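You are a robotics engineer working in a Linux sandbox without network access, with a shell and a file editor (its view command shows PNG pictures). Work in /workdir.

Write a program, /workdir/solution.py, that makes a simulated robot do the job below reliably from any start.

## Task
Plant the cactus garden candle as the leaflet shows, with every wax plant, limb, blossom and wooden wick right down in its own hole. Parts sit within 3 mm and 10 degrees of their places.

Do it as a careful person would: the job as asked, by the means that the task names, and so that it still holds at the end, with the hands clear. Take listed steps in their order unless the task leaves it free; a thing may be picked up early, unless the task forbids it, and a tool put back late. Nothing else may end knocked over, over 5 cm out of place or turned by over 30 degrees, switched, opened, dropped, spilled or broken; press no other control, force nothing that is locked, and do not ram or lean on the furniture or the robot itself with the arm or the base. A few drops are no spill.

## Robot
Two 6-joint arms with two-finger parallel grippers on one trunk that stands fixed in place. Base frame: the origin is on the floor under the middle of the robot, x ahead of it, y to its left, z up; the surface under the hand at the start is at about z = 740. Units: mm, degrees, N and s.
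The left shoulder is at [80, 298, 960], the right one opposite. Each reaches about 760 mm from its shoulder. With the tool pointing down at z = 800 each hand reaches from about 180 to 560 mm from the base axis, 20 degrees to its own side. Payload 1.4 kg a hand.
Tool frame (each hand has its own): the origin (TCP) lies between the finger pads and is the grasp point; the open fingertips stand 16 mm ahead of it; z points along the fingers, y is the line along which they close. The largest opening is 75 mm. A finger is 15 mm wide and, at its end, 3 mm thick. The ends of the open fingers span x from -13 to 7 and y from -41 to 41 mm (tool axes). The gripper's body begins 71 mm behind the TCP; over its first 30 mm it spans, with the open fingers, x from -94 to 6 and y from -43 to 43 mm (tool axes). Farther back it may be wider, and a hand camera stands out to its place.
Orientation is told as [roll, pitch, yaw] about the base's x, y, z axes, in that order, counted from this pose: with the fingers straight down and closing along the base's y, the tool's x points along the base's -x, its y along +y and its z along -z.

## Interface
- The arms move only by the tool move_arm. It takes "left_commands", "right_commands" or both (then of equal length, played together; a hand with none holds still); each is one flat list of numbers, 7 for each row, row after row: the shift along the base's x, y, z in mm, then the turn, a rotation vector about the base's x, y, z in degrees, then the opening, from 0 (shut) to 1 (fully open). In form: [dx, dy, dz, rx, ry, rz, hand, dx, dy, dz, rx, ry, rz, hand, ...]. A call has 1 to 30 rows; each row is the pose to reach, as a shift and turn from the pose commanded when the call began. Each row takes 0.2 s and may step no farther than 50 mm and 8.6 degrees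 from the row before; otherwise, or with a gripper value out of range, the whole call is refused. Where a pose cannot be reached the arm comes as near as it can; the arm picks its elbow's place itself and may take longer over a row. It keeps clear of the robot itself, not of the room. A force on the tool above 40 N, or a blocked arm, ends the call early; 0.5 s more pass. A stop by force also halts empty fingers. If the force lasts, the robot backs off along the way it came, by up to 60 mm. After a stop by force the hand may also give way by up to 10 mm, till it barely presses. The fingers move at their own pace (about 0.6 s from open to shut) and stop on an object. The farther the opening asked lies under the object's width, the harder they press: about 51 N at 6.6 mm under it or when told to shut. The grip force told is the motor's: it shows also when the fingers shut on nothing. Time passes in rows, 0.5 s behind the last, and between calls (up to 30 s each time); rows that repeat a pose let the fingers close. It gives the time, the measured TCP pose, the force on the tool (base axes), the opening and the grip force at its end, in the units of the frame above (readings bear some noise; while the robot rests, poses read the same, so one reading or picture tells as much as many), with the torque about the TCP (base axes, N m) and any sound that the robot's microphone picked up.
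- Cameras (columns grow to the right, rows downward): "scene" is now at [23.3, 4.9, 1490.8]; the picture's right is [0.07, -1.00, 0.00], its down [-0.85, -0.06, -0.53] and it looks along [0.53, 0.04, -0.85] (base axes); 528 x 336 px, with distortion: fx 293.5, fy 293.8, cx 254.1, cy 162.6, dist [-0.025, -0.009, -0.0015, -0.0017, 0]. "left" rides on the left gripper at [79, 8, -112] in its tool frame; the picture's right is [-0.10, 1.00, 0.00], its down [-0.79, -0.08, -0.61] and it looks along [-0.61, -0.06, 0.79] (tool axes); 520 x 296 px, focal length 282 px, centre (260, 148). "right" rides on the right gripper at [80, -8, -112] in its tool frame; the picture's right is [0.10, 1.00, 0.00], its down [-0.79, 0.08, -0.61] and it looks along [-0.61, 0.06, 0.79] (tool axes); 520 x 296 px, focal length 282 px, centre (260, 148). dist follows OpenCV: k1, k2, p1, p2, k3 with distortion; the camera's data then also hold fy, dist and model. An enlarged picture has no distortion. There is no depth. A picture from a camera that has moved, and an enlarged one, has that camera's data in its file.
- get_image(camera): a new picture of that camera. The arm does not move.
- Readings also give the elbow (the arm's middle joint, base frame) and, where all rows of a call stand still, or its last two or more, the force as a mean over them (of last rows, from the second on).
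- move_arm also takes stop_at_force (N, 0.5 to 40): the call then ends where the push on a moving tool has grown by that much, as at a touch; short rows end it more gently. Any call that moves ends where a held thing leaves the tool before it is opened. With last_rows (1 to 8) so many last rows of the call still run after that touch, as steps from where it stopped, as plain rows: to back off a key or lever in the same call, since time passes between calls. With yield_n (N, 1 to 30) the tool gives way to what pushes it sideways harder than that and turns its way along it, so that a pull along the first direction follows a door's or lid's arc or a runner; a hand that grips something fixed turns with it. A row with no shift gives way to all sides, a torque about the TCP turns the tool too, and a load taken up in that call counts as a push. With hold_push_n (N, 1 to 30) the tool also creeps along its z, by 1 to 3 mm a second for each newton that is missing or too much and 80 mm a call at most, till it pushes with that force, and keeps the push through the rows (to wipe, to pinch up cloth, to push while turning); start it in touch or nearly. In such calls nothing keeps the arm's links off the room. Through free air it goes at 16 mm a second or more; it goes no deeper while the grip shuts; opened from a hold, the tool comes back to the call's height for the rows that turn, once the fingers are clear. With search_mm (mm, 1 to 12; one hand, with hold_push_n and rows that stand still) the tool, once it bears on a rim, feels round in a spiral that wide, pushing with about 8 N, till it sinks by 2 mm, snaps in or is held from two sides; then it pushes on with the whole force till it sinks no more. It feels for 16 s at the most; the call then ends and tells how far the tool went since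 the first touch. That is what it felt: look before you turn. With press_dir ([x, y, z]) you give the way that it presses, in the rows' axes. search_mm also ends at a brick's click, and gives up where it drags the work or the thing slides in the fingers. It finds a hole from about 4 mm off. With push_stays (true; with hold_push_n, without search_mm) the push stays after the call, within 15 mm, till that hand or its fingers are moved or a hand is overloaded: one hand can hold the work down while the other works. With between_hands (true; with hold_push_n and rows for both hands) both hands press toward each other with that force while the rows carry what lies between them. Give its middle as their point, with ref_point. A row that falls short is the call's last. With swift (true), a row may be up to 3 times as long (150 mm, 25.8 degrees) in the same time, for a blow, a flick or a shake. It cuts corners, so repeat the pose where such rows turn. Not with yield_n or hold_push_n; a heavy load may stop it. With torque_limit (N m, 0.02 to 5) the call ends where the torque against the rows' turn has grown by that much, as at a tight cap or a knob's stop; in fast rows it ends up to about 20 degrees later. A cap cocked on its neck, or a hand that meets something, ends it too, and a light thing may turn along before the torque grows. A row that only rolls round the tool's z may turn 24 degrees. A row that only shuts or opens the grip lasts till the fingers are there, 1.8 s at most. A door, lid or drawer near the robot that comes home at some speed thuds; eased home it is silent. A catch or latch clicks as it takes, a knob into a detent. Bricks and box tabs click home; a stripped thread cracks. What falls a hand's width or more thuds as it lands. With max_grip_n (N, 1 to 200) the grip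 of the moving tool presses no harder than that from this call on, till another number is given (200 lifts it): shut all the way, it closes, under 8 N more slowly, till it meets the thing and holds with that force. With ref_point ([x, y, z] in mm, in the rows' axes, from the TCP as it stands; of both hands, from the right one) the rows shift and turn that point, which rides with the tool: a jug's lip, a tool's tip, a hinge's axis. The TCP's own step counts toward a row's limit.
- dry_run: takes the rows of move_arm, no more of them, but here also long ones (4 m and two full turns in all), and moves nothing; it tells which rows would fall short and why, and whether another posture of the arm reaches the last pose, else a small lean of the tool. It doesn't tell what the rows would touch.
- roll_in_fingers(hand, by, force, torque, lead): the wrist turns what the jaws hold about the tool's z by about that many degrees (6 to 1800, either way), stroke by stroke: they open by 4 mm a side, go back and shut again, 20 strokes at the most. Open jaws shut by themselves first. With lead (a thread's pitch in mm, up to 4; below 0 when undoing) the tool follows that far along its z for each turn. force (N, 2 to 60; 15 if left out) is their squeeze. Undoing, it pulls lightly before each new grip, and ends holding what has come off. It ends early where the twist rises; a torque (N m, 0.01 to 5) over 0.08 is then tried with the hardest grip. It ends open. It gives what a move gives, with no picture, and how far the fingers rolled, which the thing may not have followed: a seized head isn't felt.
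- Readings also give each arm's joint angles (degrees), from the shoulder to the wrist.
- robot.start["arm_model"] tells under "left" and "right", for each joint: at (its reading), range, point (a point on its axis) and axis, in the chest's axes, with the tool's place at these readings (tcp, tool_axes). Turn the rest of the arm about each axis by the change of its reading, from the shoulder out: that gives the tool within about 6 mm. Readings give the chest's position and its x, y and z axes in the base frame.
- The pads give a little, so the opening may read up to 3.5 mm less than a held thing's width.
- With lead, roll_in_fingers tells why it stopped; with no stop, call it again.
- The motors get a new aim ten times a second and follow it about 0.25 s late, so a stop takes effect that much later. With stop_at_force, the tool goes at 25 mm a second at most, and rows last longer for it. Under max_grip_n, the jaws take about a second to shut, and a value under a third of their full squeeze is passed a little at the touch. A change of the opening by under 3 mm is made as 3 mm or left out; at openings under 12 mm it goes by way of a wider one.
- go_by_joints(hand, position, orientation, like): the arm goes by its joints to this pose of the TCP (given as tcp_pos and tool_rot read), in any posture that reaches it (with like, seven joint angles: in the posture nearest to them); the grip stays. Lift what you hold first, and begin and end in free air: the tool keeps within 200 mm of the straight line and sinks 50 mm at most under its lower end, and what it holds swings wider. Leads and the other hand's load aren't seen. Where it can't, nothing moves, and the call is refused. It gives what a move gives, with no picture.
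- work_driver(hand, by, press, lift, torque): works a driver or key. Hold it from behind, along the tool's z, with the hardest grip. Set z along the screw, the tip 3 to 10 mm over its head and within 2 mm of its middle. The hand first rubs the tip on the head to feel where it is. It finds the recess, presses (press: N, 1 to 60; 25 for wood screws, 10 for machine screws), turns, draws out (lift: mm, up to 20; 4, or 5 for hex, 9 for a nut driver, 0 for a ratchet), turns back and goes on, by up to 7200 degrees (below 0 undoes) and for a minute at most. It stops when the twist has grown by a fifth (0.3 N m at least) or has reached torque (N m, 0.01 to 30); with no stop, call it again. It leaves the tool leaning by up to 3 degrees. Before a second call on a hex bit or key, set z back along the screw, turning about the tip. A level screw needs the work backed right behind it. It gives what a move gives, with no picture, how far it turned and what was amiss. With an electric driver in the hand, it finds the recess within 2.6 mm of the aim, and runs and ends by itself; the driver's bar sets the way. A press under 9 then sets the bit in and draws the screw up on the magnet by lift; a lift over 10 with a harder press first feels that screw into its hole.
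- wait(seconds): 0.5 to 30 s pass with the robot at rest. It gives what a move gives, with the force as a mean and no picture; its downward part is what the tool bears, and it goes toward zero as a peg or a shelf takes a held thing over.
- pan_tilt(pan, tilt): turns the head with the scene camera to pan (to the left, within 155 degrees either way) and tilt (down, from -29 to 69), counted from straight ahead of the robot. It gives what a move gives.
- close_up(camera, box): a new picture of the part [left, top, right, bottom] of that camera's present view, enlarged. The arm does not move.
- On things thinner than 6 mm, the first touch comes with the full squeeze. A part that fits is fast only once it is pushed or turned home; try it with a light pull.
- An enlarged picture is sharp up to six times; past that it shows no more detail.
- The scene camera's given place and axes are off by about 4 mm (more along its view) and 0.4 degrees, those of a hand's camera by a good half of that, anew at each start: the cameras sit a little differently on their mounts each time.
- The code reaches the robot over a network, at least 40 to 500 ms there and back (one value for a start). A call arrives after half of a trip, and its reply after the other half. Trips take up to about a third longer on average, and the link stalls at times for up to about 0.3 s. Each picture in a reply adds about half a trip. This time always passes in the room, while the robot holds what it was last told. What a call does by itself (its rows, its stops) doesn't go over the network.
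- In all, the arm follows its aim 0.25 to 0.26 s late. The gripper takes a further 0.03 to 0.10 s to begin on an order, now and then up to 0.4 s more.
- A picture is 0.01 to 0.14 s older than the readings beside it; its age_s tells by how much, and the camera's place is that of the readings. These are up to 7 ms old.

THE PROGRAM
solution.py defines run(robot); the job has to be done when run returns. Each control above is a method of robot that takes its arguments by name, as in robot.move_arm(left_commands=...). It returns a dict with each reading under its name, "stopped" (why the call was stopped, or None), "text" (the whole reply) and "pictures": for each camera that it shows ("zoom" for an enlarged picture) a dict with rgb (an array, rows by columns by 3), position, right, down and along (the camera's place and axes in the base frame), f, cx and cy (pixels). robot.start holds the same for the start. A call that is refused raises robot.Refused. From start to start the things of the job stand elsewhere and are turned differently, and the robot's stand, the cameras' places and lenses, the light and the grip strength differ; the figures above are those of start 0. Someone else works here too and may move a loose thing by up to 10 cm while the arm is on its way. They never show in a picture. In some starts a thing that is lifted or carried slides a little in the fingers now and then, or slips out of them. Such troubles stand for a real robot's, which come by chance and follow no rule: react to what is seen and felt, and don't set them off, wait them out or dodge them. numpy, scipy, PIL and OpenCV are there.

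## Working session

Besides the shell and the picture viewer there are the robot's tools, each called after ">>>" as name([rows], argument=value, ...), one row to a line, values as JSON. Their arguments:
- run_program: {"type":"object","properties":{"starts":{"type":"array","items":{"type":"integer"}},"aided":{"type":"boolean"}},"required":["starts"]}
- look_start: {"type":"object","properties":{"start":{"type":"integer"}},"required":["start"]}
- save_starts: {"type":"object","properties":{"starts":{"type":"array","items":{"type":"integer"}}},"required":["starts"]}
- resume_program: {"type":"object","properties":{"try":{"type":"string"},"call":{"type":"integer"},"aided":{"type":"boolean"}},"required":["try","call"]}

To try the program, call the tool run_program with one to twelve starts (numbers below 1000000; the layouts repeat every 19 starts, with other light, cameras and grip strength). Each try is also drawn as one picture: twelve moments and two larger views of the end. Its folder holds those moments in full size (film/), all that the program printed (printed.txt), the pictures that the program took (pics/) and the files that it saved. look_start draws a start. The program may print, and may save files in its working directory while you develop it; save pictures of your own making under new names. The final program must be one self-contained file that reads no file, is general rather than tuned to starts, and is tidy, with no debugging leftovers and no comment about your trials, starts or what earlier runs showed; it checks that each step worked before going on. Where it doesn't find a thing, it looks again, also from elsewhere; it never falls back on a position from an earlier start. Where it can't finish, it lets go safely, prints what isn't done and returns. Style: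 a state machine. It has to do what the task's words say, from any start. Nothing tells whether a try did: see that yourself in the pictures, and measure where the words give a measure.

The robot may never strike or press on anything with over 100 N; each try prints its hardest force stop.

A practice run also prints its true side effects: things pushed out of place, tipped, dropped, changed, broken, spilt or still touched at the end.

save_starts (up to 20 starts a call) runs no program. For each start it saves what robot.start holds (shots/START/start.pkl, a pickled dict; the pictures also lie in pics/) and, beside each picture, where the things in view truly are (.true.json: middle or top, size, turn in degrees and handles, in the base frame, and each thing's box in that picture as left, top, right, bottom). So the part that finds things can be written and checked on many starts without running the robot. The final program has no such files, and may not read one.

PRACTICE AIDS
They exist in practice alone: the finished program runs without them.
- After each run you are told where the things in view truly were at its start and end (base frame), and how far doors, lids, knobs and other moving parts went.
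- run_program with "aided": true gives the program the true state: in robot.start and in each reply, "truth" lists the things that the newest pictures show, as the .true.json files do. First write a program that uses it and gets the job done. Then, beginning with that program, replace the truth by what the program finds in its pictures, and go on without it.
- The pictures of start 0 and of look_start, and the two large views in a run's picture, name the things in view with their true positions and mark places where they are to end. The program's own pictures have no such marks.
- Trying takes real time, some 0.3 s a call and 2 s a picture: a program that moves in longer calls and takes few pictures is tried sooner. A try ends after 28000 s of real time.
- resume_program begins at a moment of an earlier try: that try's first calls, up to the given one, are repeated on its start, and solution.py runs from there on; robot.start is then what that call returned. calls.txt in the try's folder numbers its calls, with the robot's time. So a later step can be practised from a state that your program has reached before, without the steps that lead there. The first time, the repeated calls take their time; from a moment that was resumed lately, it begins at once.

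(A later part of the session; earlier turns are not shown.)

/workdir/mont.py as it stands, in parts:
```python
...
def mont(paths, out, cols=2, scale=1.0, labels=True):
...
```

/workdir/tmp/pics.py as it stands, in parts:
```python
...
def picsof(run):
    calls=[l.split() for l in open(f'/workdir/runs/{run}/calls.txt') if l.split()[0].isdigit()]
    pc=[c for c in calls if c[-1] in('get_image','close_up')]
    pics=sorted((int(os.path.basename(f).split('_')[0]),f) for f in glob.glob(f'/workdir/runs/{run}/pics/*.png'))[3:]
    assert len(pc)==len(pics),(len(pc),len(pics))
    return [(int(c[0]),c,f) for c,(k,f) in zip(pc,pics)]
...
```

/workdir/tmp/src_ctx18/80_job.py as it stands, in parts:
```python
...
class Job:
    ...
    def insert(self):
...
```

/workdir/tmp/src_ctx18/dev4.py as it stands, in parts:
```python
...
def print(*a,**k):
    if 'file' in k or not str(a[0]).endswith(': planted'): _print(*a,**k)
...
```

View /workdir/tmp/o.png

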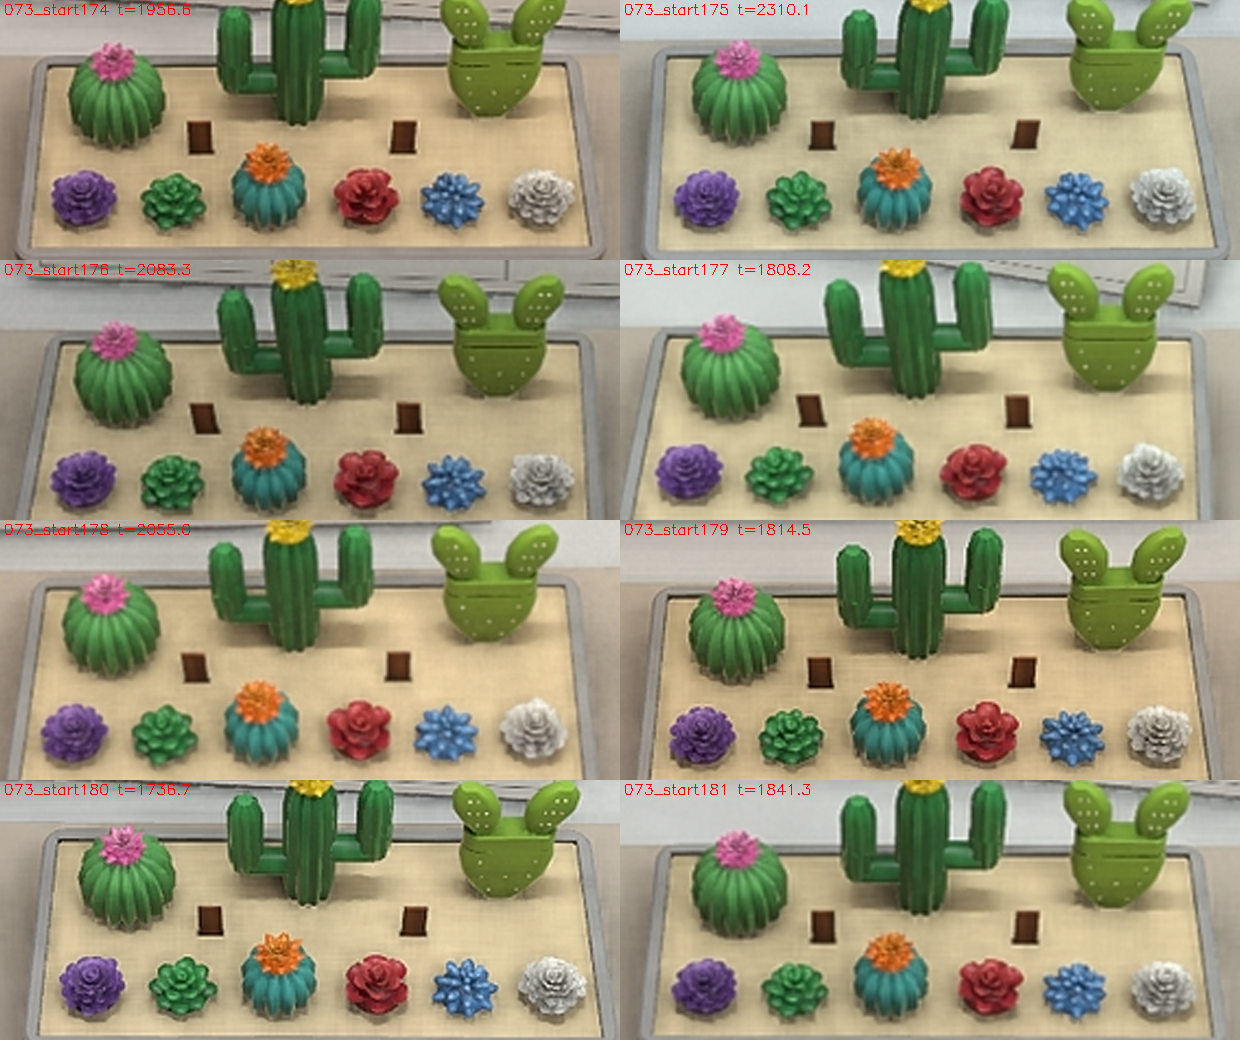

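>>> run_program(starts=[188,189,190,191,192,193,194,195], aided=false)

```text
start 188: the program ran to its end; ended at 2206 s after 1398 calls; force stops 0; side effects: none; picture: runs/075_start188/film.png
truly, at the start (base frame, mm): large barrel cactus middle [541.0, 157.0, 771.0], turned 21.0 degrees; tall cactus trunk middle [553.0, 205.0, 802.0], turned 0.0 degrees; small barrel cactus middle [508.0, 260.0, 767.0], turned 130.0 degrees; large cactus pad middle [553.0, -270.0, 785.0], turned 0.0 degrees; cactus arm middle [603.0, -113.0, 769.0], turned -10.0 degrees; cactus arm middle [594.0, -305.0, 769.0], turned 12.0 degrees; small cactus pad middle [458.0, 125.0, 774.0], turned -90.0 degrees; small cactus pad middle [458.0, 200.0, 774.0], turned -90.0 degrees; pink blossom middle [418.0, 260.0, 760.0], turned -25.0 degrees; yellow blossom middle [410.0, -226.0, 760.0], turned 126.0 degrees; orange blossom middle [402.0, -328.0, 760.0], turned 176.0 degrees; purple rosette middle [341.0, -210.0, 763.0], turned 81.0 degrees; green rosette middle [457.0, 336.0, 753.0], turned 132.0 degrees; red rosette middle [287.0, 7.0, 754.0], turned 41.0 degrees; blue rosette middle [295.0, 278.0, 762.0], turned -65.0 degrees; white rosette middle [317.0, -96.0, 762.0], turned -5.0 degrees
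truly, at the end (base frame, mm): large barrel cactus middle [539.0, 28.0, 797.0], turned -12.0 degrees; tall cactus trunk middle [543.0, -65.0, 822.0], turned -89.0 degrees; small barrel cactus middle [481.0, -50.0, 792.0], turned 103.0 degrees; large cactus pad middle [543.0, -164.0, 805.0], turned -90.0 degrees; cactus arm middle [544.0, -97.0, 848.0], turned 7.0 degrees; cactus arm middle [542.0, -33.0, 836.0], turned -28.0 degrees; small cactus pad middle [543.0, -146.0, 847.0], turned 90.0 degrees; small cactus pad middle [543.0, -182.0, 847.0], turned -90.0 degrees; pink blossom middle [540.0, 28.0, 823.0], turned -65.0 degrees; yellow blossom middle [543.0, -65.0, 872.0], turned 146.0 degrees; orange blossom middle [481.0, -50.0, 813.0], turned -126.0 degrees; purple rosette middle [479.0, 42.0, 788.0], turned 100.0 degrees; green rosette middle [479.0, -2.0, 787.0], turned 89.0 degrees; red rosette middle [479.0, -98.0, 788.0], turned 4.0 degrees; blue rosette middle [480.0, -141.0, 787.0], turned -135.0 degrees; white rosette middle [480.0, -184.0, 787.0], turned 52.0 degrees
green large barrel: it is not seen before the fingers
green large barrel: it is not seen before the fingers
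green large barrel: planted
green trunk: planted
lime large pad: planted
brown wick: planted
brown wick: planted
teal small barrel: planted
purple leafy rosette: planted
green plump rosette: planted
red rose: planted
blue plump rosette: planted
white pale rosette: planted
green arm: planted
green arm: planted
lime small pad: planted
lime small pad: planted
yellow blossom: planted
pink blossom: planted
orange blossom: planted

start 189: the program ran to its end; ended at 2187 s after 1586 calls; force stops 0; side effects: none; picture: runs/075_start189/film.png
truly, at the start (base frame, mm): large barrel cactus middle [603.0, 180.0, 777.0], turned -90.0 degrees; tall cactus trunk middle [351.0, 364.0, 761.0], turned 75.0 degrees; small barrel cactus middle [577.0, 373.0, 767.0], turned 13.0 degrees; large cactus pad middle [603.0, -220.0, 785.0], turned 0.0 degrees; cactus arm middle [469.0, -250.0, 769.0], turned 121.0 degrees; cactus arm middle [313.0, -252.0, 748.0], turned 90.0 degrees; small cactus pad middle [508.0, 175.0, 774.0], turned -90.0 degrees; small cactus pad middle [508.0, 250.0, 774.0], turned -90.0 degrees; pink blossom middle [450.0, 389.0, 751.0], turned -22.0 degrees; yellow blossom middle [442.0, -138.0, 760.0], turned 8.0 degrees; orange blossom middle [448.0, -322.0, 760.0], turned -63.0 degrees; purple rosette middle [441.0, -76.0, 763.0], turned -57.0 degrees; green rosette middle [340.0, -53.0, 753.0], turned -58.0 degrees; red rosette middle [622.0, 303.0, 763.0], turned 136.0 degrees; blue rosette middle [613.0, 232.0, 760.0], turned -6.0 degrees; white rosette middle [458.0, -206.0, 762.0], turned -15.0 degrees
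truly, at the end (base frame, mm): large barrel cactus middle [589.0, 78.0, 797.0], turned -107.0 degrees; tall cactus trunk middle [593.0, -15.0, 822.0], turned -88.0 degrees; small barrel cactus middle [531.0, 0.0, 792.0], turned -23.0 degrees; large cactus pad middle [593.0, -114.0, 805.0], turned -87.0 degrees; cactus arm middle [592.0, 17.0, 836.0], turned 141.0 degrees; cactus arm middle [594.0, -47.0, 848.0], turned 176.0 degrees; small cactus pad middle [594.0, -132.0, 847.0], turned -87.0 degrees; small cactus pad middle [592.0, -96.0, 847.0], turned 93.0 degrees; pink blossom middle [588.0, 78.0, 823.0], turned -142.0 degrees; yellow blossom middle [593.0, -15.0, 872.0], turned -111.0 degrees; orange blossom middle [531.0, 0.0, 813.0], turned -35.0 degrees; purple rosette middle [529.0, 92.0, 788.0], turned -49.0 degrees; green rosette middle [529.0, 48.0, 787.0], turned -38.0 degrees; red rosette middle [529.0, -48.0, 788.0], turned 111.0 degrees; blue rosette middle [529.0, -91.0, 787.0], turned -15.0 degrees; white rosette middle [529.0, -134.0, 787.0], turned 78.0 degrees
green large barrel: planted
green trunk: planted
lime large pad: planted
brown wick: planted
brown wick: planted
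teal small barrel: planted
purple leafy rosette: planted
green plump rosette: planted
red rose: planted
blue plump rosette: it has not gone into its hole
blue plump rosette: planted
white pale rosette: planted
green arm: planted
green arm: planted
lime small pad: planted
lime small pad: it has not gone into its hole
lime small pad: planted
yellow blossom: it is not seen before the fingers
yellow blossom: planted
pink blossom: planted
orange blossom: planted

start 190: the program ran to its end; ended at 2548 s after 1576 calls; force stops 0; side effects: none; picture: runs/075_start190/film.png
truly, at the start (base frame, mm): large barrel cactus middle [566.0, 277.0, 772.0], turned -113.0 degrees; tall cactus trunk middle [442.0, 317.0, 762.0], turned -179.0 degrees; small barrel cactus middle [621.0, 489.0, 758.0], turned 138.0 degrees; large cactus pad middle [603.0, -120.0, 785.0], turned 0.0 degrees; cactus arm middle [373.0, -10.0, 769.0], turned -68.0 degrees; cactus arm middle [571.0, -229.0, 769.0], turned 14.0 degrees; small cactus pad middle [508.0, 275.0, 774.0], turned -90.0 degrees; small cactus pad middle [508.0, 350.0, 774.0], turned -90.0 degrees; pink blossom middle [471.0, 361.0, 760.0], turned 155.0 degrees; yellow blossom middle [483.0, -136.0, 760.0], turned 163.0 degrees; orange blossom middle [542.0, -162.0, 760.0], turned 151.0 degrees; purple rosette middle [360.0, -275.0, 763.0], turned 54.0 degrees; green rosette middle [419.0, 242.0, 762.0], turned 21.0 degrees; red rosette middle [336.0, 189.0, 754.0], turned 136.0 degrees; blue rosette middle [388.0, 403.0, 762.0], turned -4.0 degrees; white rosette middle [356.0, 80.0, 762.0], turned 33.0 degrees
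truly, at the end (base frame, mm): large barrel cactus middle [589.0, 178.0, 797.0], turned -124.0 degrees; tall cactus trunk middle [593.0, 85.0, 822.0], turned -90.0 degrees; small barrel cactus middle [532.0, 100.0, 792.0], turned 96.0 degrees; large cactus pad middle [593.0, -14.0, 805.0], turned -90.0 degrees; cactus arm middle [593.0, 117.0, 836.0], turned -44.0 degrees; cactus arm middle [594.0, 53.0, 848.0], turned 111.0 degrees; small cactus pad middle [593.0, 4.0, 847.0], turned 90.0 degrees; small cactus pad middle [593.0, -33.0, 847.0], turned -90.0 degrees; pink blossom middle [589.0, 177.0, 823.0], turned 133.0 degrees; yellow blossom middle [594.0, 85.0, 872.0], turned -157.0 degrees; orange blossom middle [532.0, 99.0, 813.0], turned 175.0 degrees; purple rosette middle [529.0, 192.0, 788.0], turned 63.0 degrees; green rosette middle [529.0, 148.0, 787.0], turned 9.0 degrees; red rosette middle [529.0, 52.0, 788.0], turned 98.0 degrees; blue rosette middle [529.0, 9.0, 787.0], turned -53.0 degrees; white rosette middle [529.0, -34.0, 787.0], turned 28.0 degrees
green large barrel: planted
green trunk: planted
lime large pad: planted
brown wick: planted
brown wick: planted
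teal small barrel: planted
purple leafy rosette: planted
green plump rosette: planted
red rose: planted
blue plump rosette: planted
white pale rosette: planted
green arm: planted
green arm: the fingers have not closed on it
green arm: planted
lime small pad: planted
lime small pad: planted
yellow blossom: the left arm did not get through: stopped in row 8 (left hand): the held thing left the tool; the commanded pose is now the measured one
yellow blossom: planted
pink blossom: planted
orange blossom: it has not gone into its hole
orange blossom: it has not gone into its hole
orange blossom: it has not gone into its hole
orange blossom: planted

start 191: the program ran to its end; ended at 2388 s after 1428 calls; force stops 0; side effects: none; picture: runs/075_start191/film.png
truly, at the start (base frame, mm): large barrel cactus middle [619.0, 114.0, 772.0], turned 89.0 degrees; tall cactus trunk middle [621.0, 225.0, 764.0], turned 0.0 degrees; small barrel cactus middle [590.0, 402.0, 759.0], turned 138.0 degrees; cactus arm middle [397.0, -313.0, 769.0], turned -81.0 degrees; cactus arm middle [603.0, -378.0, 769.0], turned -171.0 degrees; small cactus pad middle [558.0, 125.0, 774.0], turned -90.0 degrees; small cactus pad middle [558.0, 200.0, 774.0], turned -90.0 degrees; pink blossom middle [508.0, 231.0, 760.0], turned -109.0 degrees; orange blossom middle [519.0, -350.0, 760.0], turned 123.0 degrees; purple rosette middle [476.0, -218.0, 763.0], turned -139.0 degrees; green rosette middle [469.0, -71.0, 762.0], turned -157.0 degrees; red rosette middle [470.0, 315.0, 763.0], turned -23.0 degrees; blue rosette middle [458.0, 88.0, 762.0], turned -88.0 degrees; white rosette middle [493.0, 33.0, 762.0], turned -71.0 degrees; wooden wick middle [463.0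, -345.0, 769.0], turned -90.0 degrees; wooden wick middle [463.0, -420.0, 769.0], turned -90.0 degrees
truly, at the end (base frame, mm): large barrel cactus middle [639.0, 28.0, 797.0], turned 79.0 degrees; tall cactus trunk middle [643.0, -65.0, 822.0], turned -92.0 degrees; small barrel cactus middle [581.0, -50.0, 792.0], turned -134.0 degrees; large cactus pad middle [643.0, -164.0, 805.0], turned -88.0 degrees; cactus arm middle [644.0, -33.0, 836.0], turned -100.0 degrees; cactus arm middle [642.0, -97.0, 848.0], turned -146.0 degrees; small cactus pad middle [642.0, -145.0, 847.0], turned 92.0 degrees; small cactus pad middle [643.0, -182.0, 847.0], turned -92.0 degrees; pink blossom middle [639.0, 27.0, 823.0], turned -130.0 degrees; yellow blossom middle [643.0, -65.0, 872.0], turned -150.0 degrees; orange blossom middle [581.0, -50.0, 813.0], turned 159.0 degrees; purple rosette middle [579.0, 42.0, 788.0], turned -117.0 degrees; green rosette middle [579.0, -2.0, 787.0], turned -148.0 degrees; red rosette middle [579.0, -98.0, 788.0], turned 5.0 degrees; blue rosette middle [579.0, -141.0, 787.0], turned -114.0 degrees; white rosette middle [579.0, -184.0, 787.0], turned -145.0 degrees
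green large barrel: planted
green trunk: planted
lime large pad: planted
brown wick: planted
brown wick: planted
teal small barrel: planted
purple leafy rosette: planted
green plump rosette: planted
red rose: planted
blue plump rosette: planted
white pale rosette: planted
green arm: planted
green arm: planted
lime small pad: planted
lime small pad: planted
yellow blossom: planted
pink blossom: planted
orange blossom: planted

start 192: the program ran to its end; ended at 2060 s after 1330 calls; force stops 0; side effects: none; picture: runs/075_start192/film.png
truly, at the start (base frame, mm): large barrel cactus middle [553.0, 280.0, 777.0], turned -90.0 degrees; tall cactus trunk middle [553.0, 355.0, 802.0], turned 0.0 degrees; small barrel cactus middle [566.0, 470.0, 767.0], turned -132.0 degrees; large cactus pad middle [553.0, -120.0, 785.0], turned 0.0 degrees; cactus arm middle [604.0, -150.0, 769.0], turned 155.0 degrees; small cactus pad middle [458.0, 275.0, 774.0], turned -90.0 degrees; small cactus pad middle [458.0, 350.0, 774.0], turned -90.0 degrees; pink blossom middle [413.0, 401.0, 760.0], turned -36.0 degrees; yellow blossom middle [415.0, -170.0, 760.0], turned 177.0 degrees; orange blossom middle [508.0, -192.0, 760.0], turned 46.0 degrees; purple rosette middle [396.0, -53.0, 763.0], turned 121.0 degrees; green rosette middle [355.0, 379.0, 760.0], turned 18.0 degrees; red rosette middle [313.0, 475.0, 763.0], turned -75.0 degrees; blue rosette middle [301.0, 287.0, 762.0], turned 26.0 degrees; white rosette middle [289.0, -59.0, 753.0], turned 54.0 degrees; wooden wick middle [363.0, -195.0, 769.0], turned -90.0 degrees
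truly, at the end (base frame, mm): large barrel cactus middle [539.0, 178.0, 797.0], turned -118.0 degrees; tall cactus trunk middle [543.0, 85.0, 822.0], turned -90.0 degrees; small barrel cactus middle [481.0, 100.0, 792.0], turned -167.0 degrees; large cactus pad middle [543.0, -14.0, 805.0], turned -89.0 degrees; cactus arm middle [543.0, 53.0, 848.0], turned -109.0 degrees; cactus arm middle [543.0, 116.0, 836.0], turned 110.0 degrees; small cactus pad middle [543.0, -32.0, 847.0], turned -89.0 degrees; small cactus pad middle [542.0, 4.0, 847.0], turned 90.0 degrees; pink blossom middle [538.0, 178.0, 823.0], turned -67.0 degrees; yellow blossom middle [543.0, 85.0, 872.0], turned -155.0 degrees; orange blossom middle [481.0, 99.0, 813.0], turned -158.0 degrees; purple rosette middle [479.0, 192.0, 788.0], turned 127.0 degrees; green rosette middle [479.0, 148.0, 787.0], turned -107.0 degrees; red rosette middle [479.0, 52.0, 788.0], turned -161.0 degrees; blue rosette middle [479.0, 9.0, 787.0], turned -113.0 degrees; white rosette middle [479.0, -34.0, 787.0], turned 121.0 degrees
green large barrel: planted
green trunk: planted
lime large pad: planted
brown wick: planted
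brown wick: planted
teal small barrel: planted
purple leafy rosette: planted
green plump rosette: planted
red rose: planted
blue plump rosette: planted
white pale rosette: planted
green arm: planted
green arm: planted
lime small pad: planted
lime small pad: planted
yellow blossom: planted
pink blossom: planted
orange blossom: planted

start 193: the program ran to its end; ended at 1834 s after 1441 calls; force stops 0; side effects: none; picture: runs/075_start193/film.png
truly, at the start (base frame, mm): large barrel cactus middle [760.0, 214.0, 763.0], turned 135.0 degrees; tall cactus trunk middle [560.0, 292.0, 763.0], turned 51.0 degrees; small barrel cactus middle [798.0, 313.0, 756.0], turned -163.0 degrees; large cactus pad middle [653.0, -220.0, 785.0], turned 0.0 degrees; cactus arm middle [500.0, -359.0, 769.0], turned -113.0 degrees; cactus arm middle [490.0, -150.0, 769.0], turned 168.0 degrees; small cactus pad middle [558.0, 175.0, 774.0], turned -90.0 degrees; small cactus pad middle [558.0, 250.0, 774.0], turned -90.0 degrees; pink blossom middle [525.0, 249.0, 760.0], turned -128.0 degrees; yellow blossom middle [601.0, -209.0, 760.0], turned -59.0 degrees; purple rosette middle [415.0, -199.0, 763.0], turned 35.0 degrees; green rosette middle [702.0, 388.0, 753.0], turned 60.0 degrees; red rosette middle [394.0, 170.0, 763.0], turned -71.0 degrees; blue rosette middle [555.0, 376.0, 762.0], turned 178.0 degrees; white rosette middle [396.0, 38.0, 762.0], turned 111.0 degrees; wooden wick middle [463.0, -295.0, 769.0], turned -90.0 degrees
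truly, at the end (base frame, mm): large barrel cactus middle [638.0, 78.0, 797.0], turned 147.0 degrees; tall cactus trunk middle [643.0, -15.0, 822.0], turned -90.0 degrees; small barrel cactus middle [581.0, 1.0, 792.0], turned 146.0 degrees; large cactus pad middle [643.0, -114.0, 805.0], turned -91.0 degrees; cactus arm middle [643.0, -47.0, 848.0], turned -84.0 degrees; cactus arm middle [643.0, 17.0, 836.0], turned 147.0 degrees; small cactus pad middle [642.0, -132.0, 847.0], turned -92.0 degrees; small cactus pad middle [643.0, -96.0, 847.0], turned 89.0 degrees; pink blossom middle [638.0, 78.0, 823.0], turned -128.0 degrees; yellow blossom middle [643.0, -14.0, 872.0], turned -68.0 degrees; orange blossom middle [581.0, 1.0, 813.0], turned 87.0 degrees; purple rosette middle [578.0, 92.0, 788.0], turned 55.0 degrees; green rosette middle [578.0, 48.0, 787.0], turned 11.0 degrees; red rosette middle [578.0, -48.0, 788.0], turned -102.0 degrees; blue rosette middle [579.0, -91.0, 787.0], turned 141.0 degrees; white rosette middle [579.0, -134.0, 787.0], turned 110.0 degrees
green large barrel: planted
green trunk: planted
lime large pad: planted
brown wick: planted
brown wick: planted
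teal small barrel: planted
purple leafy rosette: planted
green plump rosette: planted
red rose: planted
blue plump rosette: planted
white pale rosette: planted
green arm: planted
green arm: planted
lime small pad: planted
lime small pad: planted
yellow blossom: planted
pink blossom: planted
orange blossom: planted

start 194: the program ran to its end; ended at 2123 s after 1394 calls; force stops 0; side effects: none; picture: runs/075_start194/film.png
truly, at the start (base frame, mm): large barrel cactus middle [553.0, 130.0, 777.0], turned -90.0 degrees; tall cactus trunk middle [518.0, 215.0, 764.0], turned 147.0 degrees; small barrel cactus middle [516.0, 338.0, 758.0], turned -34.0 degrees; large cactus pad middle [553.0, -270.0, 785.0], turned 0.0 degrees; cactus arm middle [600.0, -455.0, 769.0], turned -128.0 degrees; cactus arm middle [400.0, -415.0, 769.0], turned 53.0 degrees; small cactus pad middle [458.0, 125.0, 774.0], turned -90.0 degrees; small cactus pad middle [458.0, 200.0, 774.0], turned -90.0 degrees; pink blossom middle [434.0, 274.0, 760.0], turned 167.0 degrees; yellow blossom middle [486.0, -292.0, 760.0], turned 16.0 degrees; orange blossom middle [421.0, -363.0, 760.0], turned -57.0 degrees; purple rosette middle [363.0, -136.0, 763.0], turned -170.0 degrees; green rosette middle [323.0, 55.0, 762.0], turned -62.0 degrees; red rosette middle [606.0, 268.0, 763.0], turned -10.0 degrees; blue rosette middle [306.0, 161.0, 762.0], turned 180.0 degrees; white rosette middle [618.0, -314.0, 753.0], turned -156.0 degrees
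truly, at the end (base frame, mm): large barrel cactus middle [539.0, 28.0, 797.0], turned -103.0 degrees; tall cactus trunk middle [543.0, -65.0, 822.0], turned -91.0 degrees; small barrel cactus middle [481.0, -50.0, 792.0], turned -75.0 degrees; large cactus pad middle [543.0, -164.0, 805.0], turned -90.0 degrees; cactus arm middle [542.0, -97.0, 848.0], turned -46.0 degrees; cactus arm middle [544.0, -33.0, 836.0], turned 31.0 degrees; small cactus pad middle [543.0, -146.0, 847.0], turned 90.0 degrees; small cactus pad middle [543.0, -183.0, 847.0], turned -90.0 degrees; pink blossom middle [538.0, 27.0, 823.0], turned 165.0 degrees; yellow blossom middle [543.0, -66.0, 872.0], turned 47.0 degrees; orange blossom middle [481.0, -50.0, 813.0], turned 38.0 degrees; purple rosette middle [479.0, 42.0, 788.0], turned -155.0 degrees; green rosette middle [479.0, -2.0, 787.0], turned 17.0 degrees; red rosette middle [479.0, -98.0, 788.0], turned -62.0 degrees; blue rosette middle [479.0, -141.0, 787.0], turned 127.0 degrees; white rosette middle [479.0, -184.0, 787.0], turned 167.0 degrees
green large barrel: planted
green trunk: planted
lime large pad: planted
brown wick: planted
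brown wick: planted
teal small barrel: planted
purple leafy rosette: planted
green plump rosette: planted
red rose: planted
blue plump rosette: it has not gone into its hole
blue plump rosette: planted
white pale rosette: planted
green arm: planted
green arm: planted
lime small pad: planted
lime small pad: planted
yellow blossom: planted
pink blossom: planted
orange blossom: it has not gone into its hole
orange blossom: planted

start 195: the program ran to its end; ended at 2609 s after 1659 calls; force stops 0; side effects: none; picture: runs/075_start195/film.png
truly, at the start (base frame, mm): large barrel cactus middle [603.0, 280.0, 777.0], turned -90.0 degrees; tall cactus trunk middle [603.0, 355.0, 802.0], turned 0.0 degrees; small barrel cactus middle [697.0, 529.0, 758.0], turned 91.0 degrees; large cactus pad middle [603.0, -120.0, 785.0], turned 0.0 degrees; cactus arm middle [518.0, -219.0, 769.0], turned 130.0 degrees; cactus arm middle [660.0, -158.0, 769.0], turned 102.0 degrees; small cactus pad middle [508.0, 275.0, 774.0], turned -90.0 degrees; small cactus pad middle [508.0, 350.0, 774.0], turned -90.0 degrees; pink blossom middle [539.0, 388.0, 760.0], turned -13.0 degrees; yellow blossom middle [439.0, -78.0, 760.0], turned -12.0 degrees; orange blossom middle [515.0, -167.0, 760.0], turned 11.0 degrees; purple rosette middle [547.0, -284.0, 763.0], turned 151.0 degrees; green rosette middle [411.0, 95.0, 762.0], turned -33.0 degrees; red rosette middle [521.0, 484.0, 754.0], turned 134.0 degrees; blue rosette middle [417.0, 318.0, 762.0], turned 18.0 degrees; white rosette middle [383.0, -151.0, 762.0], turned -122.0 degrees
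truly, at the end (base frame, mm): large barrel cactus middle [588.0, 178.0, 797.0], turned -121.0 degrees; tall cactus trunk middle [593.0, 85.0, 822.0], turned -90.0 degrees; small barrel cactus middle [530.0, 100.0, 792.0], turned 42.0 degrees; large cactus pad middle [593.0, -14.0, 805.0], turned -91.0 degrees; cactus arm middle [592.0, 53.0, 848.0], turned 84.0 degrees; cactus arm middle [593.0, 117.0, 836.0], turned 83.0 degrees; small cactus pad middle [593.0, 4.0, 847.0], turned 90.0 degrees; small cactus pad middle [592.0, -32.0, 847.0], turned -91.0 degrees; pink blossom middle [588.0, 178.0, 823.0], turned 135.0 degrees; yellow blossom middle [592.0, 85.0, 872.0], turned 9.0 degrees; orange blossom middle [530.0, 100.0, 813.0], turned -25.0 degrees; purple rosette middle [529.0, 192.0, 788.0], turned 54.0 degrees; green rosette middle [529.0, 148.0, 787.0], turned -28.0 degrees; red rosette middle [529.0, 52.0, 788.0], turned 107.0 degrees; blue rosette middle [528.0, 9.0, 787.0], turned -49.0 degrees; white rosette middle [529.0, -34.0, 787.0], turned -106.0 degrees
green large barrel: planted
green trunk: planted
lime large pad: planted
brown wick: planted
brown wick: planted
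teal small barrel: planted
purple leafy rosette: it is not seen before the fingers
purple leafy rosette: planted
green plump rosette: planted
red rose: planted
blue plump rosette: planted
white pale rosette: planted
green arm: planted
green arm: planted
lime small pad: it has not gone into its hole
lime small pad: it has not gone into its hole
lime small pad: it has not gone into its hole
lime small pad: it has not gone into its hole
lime small pad: it has not gone into its hole
lime small pad: it has not gone into its hole
lime small pad: planted
yellow blossom: planted
pink blossom: planted
orange blossom: planted
lime small pad: planted
```

```bash
cd /workdir && export OMP_NUM_THREADS=1 && python tmp/wicks.py 075; ls runs/075_start195; head -3 runs/075_start195/calls.txt | cut -c1-250; grep -c . runs/075_start195/calls.txt; grep -n "hold_push" runs/075_start195/calls.txt | tail -70 | cut -c1-60 | awk '{printf "%s %s %s | ", $1,$2,$3}'; cat tmp/pics.py
```

```text
calls.txt
film
film.png
pics
printed.txt
solution.py
1 2.2 s move_arm
2 4.6 s move_arm
3 6.0 s pan_tilt
1659
import sys,glob,os,json
def picsof(run):
    calls=[l.split() for l in open(f'/workdir/runs/{run}/calls.txt') if l.split()[0].isdigit()]
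    pc=[c for c in calls if c[-1] in('get_image','close_up')]
    pics=sorted((int(os.path.basename(f).split('_')[0]),f) for f in glob.glob(f'/workdir/runs/{run}/pics/*.png'))[3:]
    assert len(pc)==len(pics),(len(pc),len(pics))
    return [(int(c[0]),c,f) for c,(k,f) in zip(pc,pics)]
if __name__=='__main__':
    run,a,b=sys.argv[1],int(sys.argv[2]),int(sys.argv[3])
    for n,c,f in picsof(run):
        if a<=n<=b: print(' '.join(c),os.path.basename(f))
```

View /workdir/tmp/o.png

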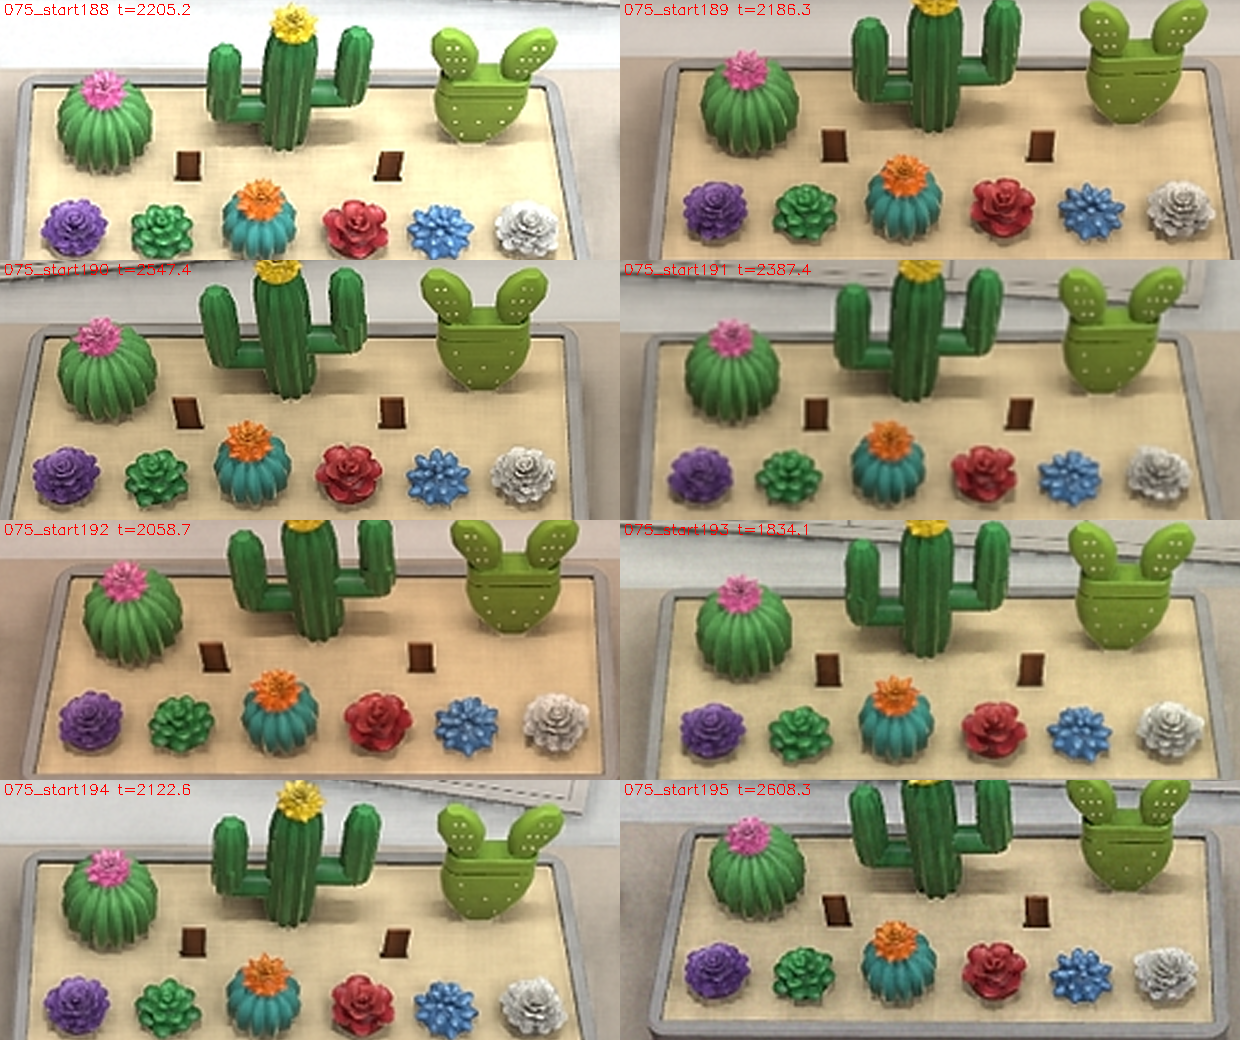

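```bash
cd /workdir && export OMP_NUM_THREADS=1 && grep -n "wait" runs/075_start195/calls.txt; cat tmp/mont.py; python - <<'E'
import sys; sys.path.insert(0,'/workdir/tmp')
from pics import picsof
calls=[l.split() for l in open('/workdir/runs/075_start195/calls.txt')]
w=[int(c[0]) for c in calls if c[-1]=='wait']
print(w)
P=picsof('075_start195')
for n in w:
    print(n,[(k,f.split('/')[-1]) for k,c,f in P if n-22<=k<=n and 'zoom' in f])
E
```

```text
600:600 895.1 s wait
1195:1195 1853.5 s wait
1225:1225 1901.0 s wait
1253:1253 1956.0 s wait
1283:1283 2012.6 s wait
1307:1307 2063.2 s wait
1328:1328 2106.1 s wait
[600, 1195, 1225, 1253, 1283, 1307, 1328]
600 [(580, '630_zoom.png'), (582, '632_zoom.png'), (589, '640_zoom.png'), (590, '641_zoom.png'), (591, '642_zoom.png'), (597, '648_zoom.png'), (598, '649_zoom.png')]
1195 [(1173, '1237_zoom.png'), (1175, '1239_zoom.png'), (1179, '1243_zoom.png'), (1191, '1256_zoom.png'), (1192, '1257_zoom.png')]
1225 [(1203, '1268_zoom.png'), (1204, '1269_zoom.png'), (1205, '1270_zoom.png'), (1210, '1275_zoom.png'), (1220, '1285_zoom.png'), (1221, '1286_zoom.png'), (1222, '1287_zoom.png')]
1253 [(1234, '1299_zoom.png'), (1235, '1300_zoom.png'), (1236, '1301_zoom.png'), (1241, '1307_zoom.png')]
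1283 [(1266, '1332_zoom.png'), (1268, '1334_zoom.png'), (1269, '1335_zoom.png'), (1273, '1339_zoom.png')]
1307 [(1285, '1352_zoom.png'), (1286, '1353_zoom.png'), (1293, '1360_zoom.png'), (1295, '1362_zoom.png'), (1296, '1363_zoom.png'), (1297, '1364_zoom.png')]
1328 [(1309, '1376_zoom.png'), (1310, '1377_zoom.png'), (1315, '1382_zoom.png'), (1316, '1383_zoom.png'), (1317, '1384_zoom.png'), (1318, '1385_zoom.png')]cat: tmp/mont.py: No such file or directory
```

```bash
cd /workdir && export OMP_NUM_THREADS=1 && python - <<'E'
import sys; sys.path.insert(0,'/workdir/tmp'); sys.path.insert(0,'/workdir')
import cv2
from mont import mont
ims=[]
for k in (1237,1239,1243,1256,1257,1268,1269,1270,1275,1285,1286,1287,1299,1300,1301,1307,1332,1334,1335,1339,1360,1362,1363,1364,1382,1383,1384,1385):
    im=cv2.imread(f'runs/075_start195/pics/{k}_zoom.png'); h,w=im.shape[:2]
    im=cv2.resize(im,(350,int(350*h/w))); im=cv2.resize(im,(350,200)); cv2.putText(im,str(k),(3,14),0,0.5,(0,0,255),1); ims.append(im)
mont(ims,'tmp/o.png',4)
E
```

```text
(no output)
```

View /workdir/tmp/o.png

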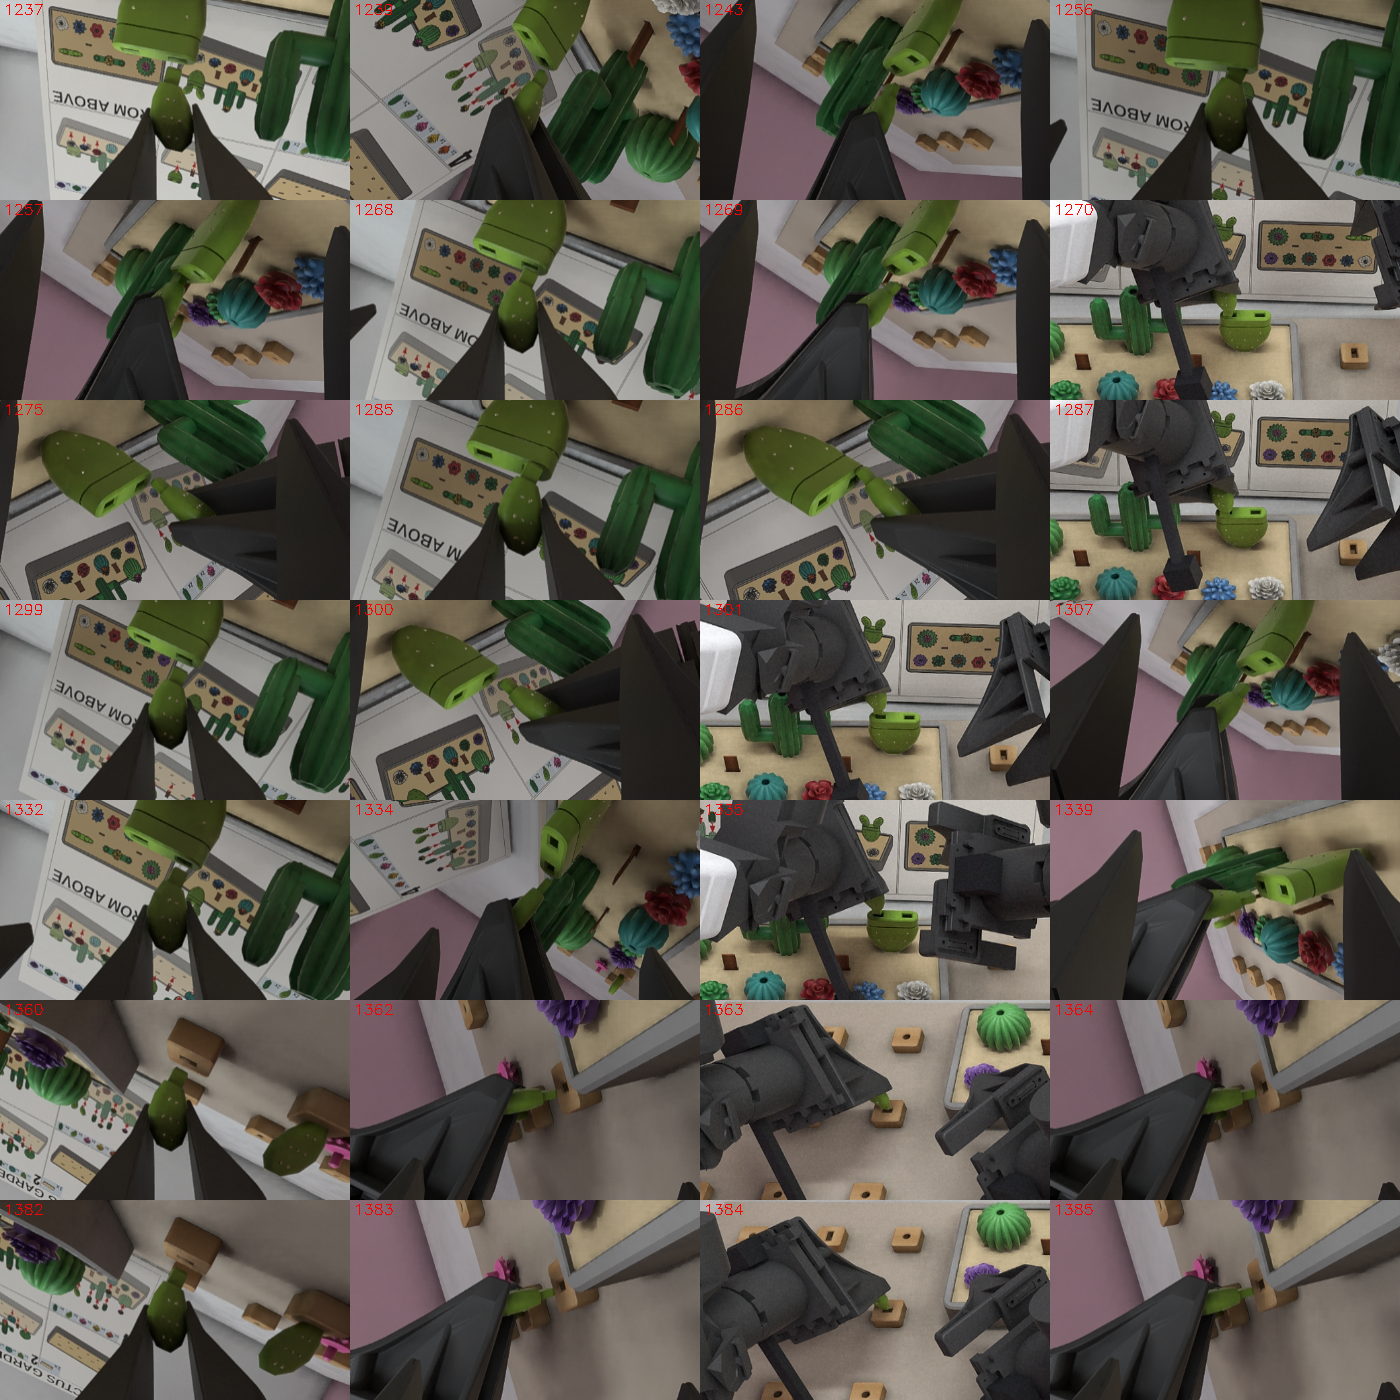

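```bash
cd /workdir && sed -n 498,540p runs/073_start176/trace.txt | cut -c1-210; cat src/65_grasps.py
```

```text
pick @1178 t1566 cpu176 lime small pad left cost 2.7 lean 40 w 24 at [-55. 200. 763.] tilt 0
    l creep [-0.1 -0.6  0.3] gap  F [-1.9, -0.2, 0.6]
   refit#95 lime small pad True agree 0.80 clash 0.00 spill 0.00 moved [ 0.  -0.1 -0. ] [-0.1  0.1 -0.2] l(2.0)[-0.3 -0.2]
    l creep [-0.3  0.4 -0.2] gap  F [-2.6, 0.2, 0.5]
    closed left 22.0 16.7
    withdraw True 34
check_hold @1188 t1586 cpu177 
    closed left 22.0 17.1
   refit#96 lime small pad True agree 0.37 clash 0.00 spill 0.00 moved [ 0.5  0.2 -0.2] [ 0.  -1.1  0.1] l(1.0)[ 0.1 -0.1]
plan_on @1190 t1586 cpu177 
line_up @1190 t1586 cpu177 cost 0.1 lean 39 to [ 30. -82. 836.]
    l creep [1.2 0.  3.2] gap  F [-6.4, 3.5, -0.8]
   refit#97 lime large pad True agree 0.90 clash 0.00 spill 0.00 moved [-0.1  0.  -0.2] [-0.4  0.9  2. ] l(2.0)[-0.4  2.2] r(0.6)[ 1.  -0.3] s(1.0)[0.2 0.4]
   refit#98 lime large pad True agree 0.85 clash 0.00 spill 0.00 moved [-0.  0. -0.] [ 0.   0.1 -0.4] l(0.4)[0. 0.] r(0.4)[ 0.1 -0.1] s(0.4)[-0.  0.] r(2.0)[-0.5  2. ]
   refit#99 lime small pad True agree 0.39 clash 0.00 spill 0.00 moved [-0.8  0.6  0.9] [ 0.4 -0.7  0.5] l(0.3)[ 0.  -0.5] r(0.3)[-0.2  0.2] s(0.3)[ 0. -0.] r(0.4)[-0.5  0.1]
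insert @1205 t1602 cpu178 
    l creep [-0.8 -1.9 -0.7] gap  F [-2.7, 1.5, -0.6]
    l creep [-0.3  1.1 -0.8] gap  F [5.2, -2.4, 0.5]
    l creep [-0.1 -0.2 -0.6] gap  F [1.4, -0.5, 0.6]
    press 1.5 0 part at [-2.1  2.4  1.1] F [2.0, -1.1, 1.9]
    press 1.5 0 part at [ 1.   0.1 -0.4] F [0.8, 0.3, 1.1]
    press 0.5 0 part at [ 1.2  0.3 -0. ] F [1.6, -0.5, 0.5]
   refit#100 lime small pad True agree 0.05 clash 0.00 spill 0.00 moved [ 0.2 -0.7 -0.4] [-0.1 -0.2 -0. ] l(1.0)[-0.3 -0.4] r(0.3)[-0. -0.] s(1.0)[ 0. -0.]
release @1216 t1617 cpu179 
   refit#101 lime small pad True agree 0.47 clash 0.00 spill 0.00 moved [ 0.5 -0.  -0.6] [ 0.2  2.1 -0.7] l(1.0)[-0.4  0.2] r(0.3)[-0.  -0.2] s(1.0)[ 0.1 -0.1]
take_stock @1222 t1622 cpu179 
   holes 12.0 shift 0.1
choose @1230 t1634 cpu180 
pick @1230 t1634 cpu181 lime small pad left cost 3.0 lean 53 w 24 at [-55. 275. 763.] tilt 1
    l creep [0.4 0.  0.4] gap  F [-0.6, -0.1, 0.9]
   refit#102 lime small pad True agree 0.88 clash 0.00 spill 0.00 moved [ 0.1  0.3 -0. ] [-0.6  0.2  0.2] l(2.0)[ 1.6 -0.7]
    l creep [-0.6 -1.  -0.4] gap  F [0.0, 0.2, -0.5]
    closed left 22.0 17.7
    withdraw True 34
check_hold @1240 t1655 cpu181 
    closed left 22.0 17.5
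   refit#103 lime small pad True agree 0.43 clash 0.00 spill 0.00 moved [-0.1 -0.9  0.3] [-0.7  0.2  0.1] l(1.0)[-0.2  0.4]
plan_on @1242 t1655 cpu181 
line_up @1242 t1655 cpu181 cost 0.4 lean 55 to [  30. -106.  836.]
    l creep [ 1.2 -0.2  3.5] gap  F [2.7, -3.1, 0.1]
   refit#104 lime large pad True agree 0.77 clash 0.00 spill 0.00 moved [-0.  -0.  -0.1] [ 0.6  0.1 -0.2] l(2.0)[-0.4  2.8] r(0.6)[ 0.8 -0.6]
   refit#105 lime large pad True agree 0.76 clash 0.00 spill 0.00 moved [ 0.1 -0.  -0. ] [ 0.1 -0.4 -1. ] l(0.5)[0.2 0.2] r(0.4)[ 0.  -0.2] r(0.6)[-0.  -0.2]
   refit#106 lime small pad True agree 0.28 clash 0.00 spill 0.00 moved [-0.7  0.2  0.8] [0.4 0.9 0.2] l(0.3)[-0.3 -0.4] r(0.3)[-0.1  0.4] r(0.5)[0. 0.]


# ------------------------------------------------------------------- grasps
def pinch(z, width, flaw=0.0, yaw=90, tilt=0, x=0.0):
    """A place on a part where the fingers can close: its middle, its line, its width, and what speaks against it."""
    return np.array([x, 0, z]), (axis_turn(2, yaw) @ axis_turn(1, tilt))[:, 0], width, flaw


PEG_PINCH = pinch(-4.5, 6, 1.5)
PINCHES = {
    "large barrel": [pinch(15.5, 49.5, abs(tilt) / 15, tilt=tilt) for tilt in (0, -20, 20, -40, 40)] + [PEG_PINCH],
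    "small barrel": [pinch(11.5, 37.2, abs(tilt) / 15, tilt=tilt) for tilt in (0, -20, 20, -40, 40)] + [PEG_PINCH],
    "trunk": ([pinch(z, 25.4, abs(z - 45) / 30, yaw) for z in (7, 12, 28, 42, 51, 56, 63, 71) for yaw in range(0, 180, 30)]
              + [pinch(z, 53.2, 0.8, 0, x=x) for x, z in ((-14, 21), (14, 49))]
              + [pinch(z, 17, 2, yaw, x=x) for x, z in ((-32, 34), (32, 46)) for yaw in range(0, 180, 45)]),
    "large pad": [pinch(z, 14) for z in (18, 31, 44)] + [pinch(z, 48, 0.6, 0) for z in (30, 42)],
    "small pad": ([pinch(z, 10.4, abs(z - 17) / 12, x=0.31 * z) for z in (10, 17, 25)]
                  + [pinch(z, 24, 2.5, 0, 15, 0.31 * z) for z in (15, 20)]),
    "wick": [pinch(z, width, flaw, yaw) for z in (-6, 0, 6, 12, 18) for width, flaw, yaw in ((2, 0, 90), (12, 0.8, 0))],
    "arm": [pinch(z, 17, abs(z - 14) / 15) for z in (6, 13, 19)] + [PEG_PINCH],
    "blossom": [pinch(4.5, 22.5), pinch(5.5, 22.5, 0.4), PEG_PINCH],
    "leafy rosette": [pinch(7.5, 31), PEG_PINCH],
    "pale rosette": [pinch(7.5, 31), PEG_PINCH],
    "plump rosette": [pinch(6.5, 31), PEG_PINCH],
    "rose": [pinch(9.5, 31), PEG_PINCH],
}
# Less sure pinches for a part that lies where the usual ones find no room: end to end, and across a flat peg.
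ODD_PINCHES = {
    "small pad": [pinch(11.7, 41.4, 7, 0, 90, 4), pinch(-6.5, 8, 6, 0), pinch(-6.5, 4, 7)],
    "large pad": [pinch(21.8, 61.6, 6, 0, 90), pinch(-6.5, 12, 7, 0)],
    "arm": [pinch(11, 40, 7, 0, 90)],
    "wick": [pinch(6, 34, 12, 0, 90)],
}
# Where a pinch may lie on the finger pads, as x and z of the tool, and what speaks against it.
BITES = [(-1, 7, 0.0), (0, 10, 0.4), (1.5, 11.5, 1.1), (2.5, 12.5, 2.2)]
TAKING, LEAVING, LEAST_OPENING = 7.0, 3.5, 13.0
CRAMP = np.array([np.inf, 2.5, 1.2, 0.5, 0.0])


def opened(width, more):
    return np.clip(width + more, LEAST_OPENING, FULL_OPENING)


def backed(tools, distance):
    return shifted(tools, -distance * tools[..., :3, 2])


def spins_of(kind):
    return SPINS[36 if SYMMETRY[kind] == 36 else 1]


class Grasps:
    """Frames of the tool in a part's frame, each with the width between the fingers and a cost."""

    def __init__(self, tools, widths, costs):
        self.tools, self.widths, self.costs = np.array(tools), np.array(widths, float), np.array(costs, float)

    def __len__(self):
        return len(self.costs)

    def dearer(self, more):
        """Those that are still possible with some more cost."""
        costs = self.costs + more
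        return Grasps(*(values[np.isfinite(costs)] for values in (self.tools, self.widths, costs)))


def fitting(kind, grasps):
    """The grasps in which the gripper keeps clear of the part itself, also on its way in."""
    clear, body = np.ones(len(grasps), bool), [(solid, np.eye(4)) for solid in SOLIDS[kind]]
    for more, distance in ((3, 0), (TAKING, 8), (TAKING, 16), (TAKING, 26)):
        for rows in np.array_split(np.flatnonzero(clear), len(clear) // 500 + 1):
            points, _ = gripper_points("left", grasps.widths[rows] + more)
            clear[rows] = room_from(apply(backed(grasps.tools[rows], distance), points), 0, body) > 0
    return grasps.dearer(np.where(clear, 0, np.inf))


@cache
def grasps_of(kind):
    """All usual grasps of a kind of part, apart from the turns of a round one about its axis."""
    found = []
    for middle, line, width, flaw in PINCHES[kind]:
        for y in (line,) if SYMMETRY[kind] == 36 else (line, -line):
            z = unit(y * y[2] - UP)
            turns = np.column_stack([np.cross(y, z), y, z]) @ axis_turn(1, np.arange(0, 360, 7.5))
            found += [(frame(R, middle - R @ [x, 0, depth]), width, flaw + risk)
                      for R in turns for x, depth, risk in BITES[:2 if SIZES[kind] > 70 else None]]
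    return fitting(kind, Grasps(*zip(*found)))


def odd_grasps(kind, R, chance):
    """Grasps at random near the pinches, with the turns R of the tool: askew, off their middles, out to the fingers' ends."""
    pinches = PINCHES[kind] + ODD_PINCHES.get(kind, [])
    k = chance.integers(len(pinches), size=len(R))
    middles, lines, widths, flaws = (np.array(values)[k] for values in zip(*pinches))
    depth, off = chance.uniform((7, -3), (14.5, 3), (len(R), 2)).T
    cos = np.abs(np.einsum("ni,sij,nj->ns", R[..., 1], spins_of(kind)[:, :3, :3], lines, optimize=True)).max(1)
    skew = np.degrees(np.arccos(cos.clip(0, 1)))
    tools = frame(R, middles + np.outer(off, UP) - R[..., 0] * (depth[:, None] / 2 - 4.5) - R[..., 2] * depth[:, None])
    return Grasps(tools, widths, flaws).dearer(np.where(skew < 25, skew / 8 + np.abs(off) / 2 + (depth / 3.5 - 2) ** 2, np.inf))
```

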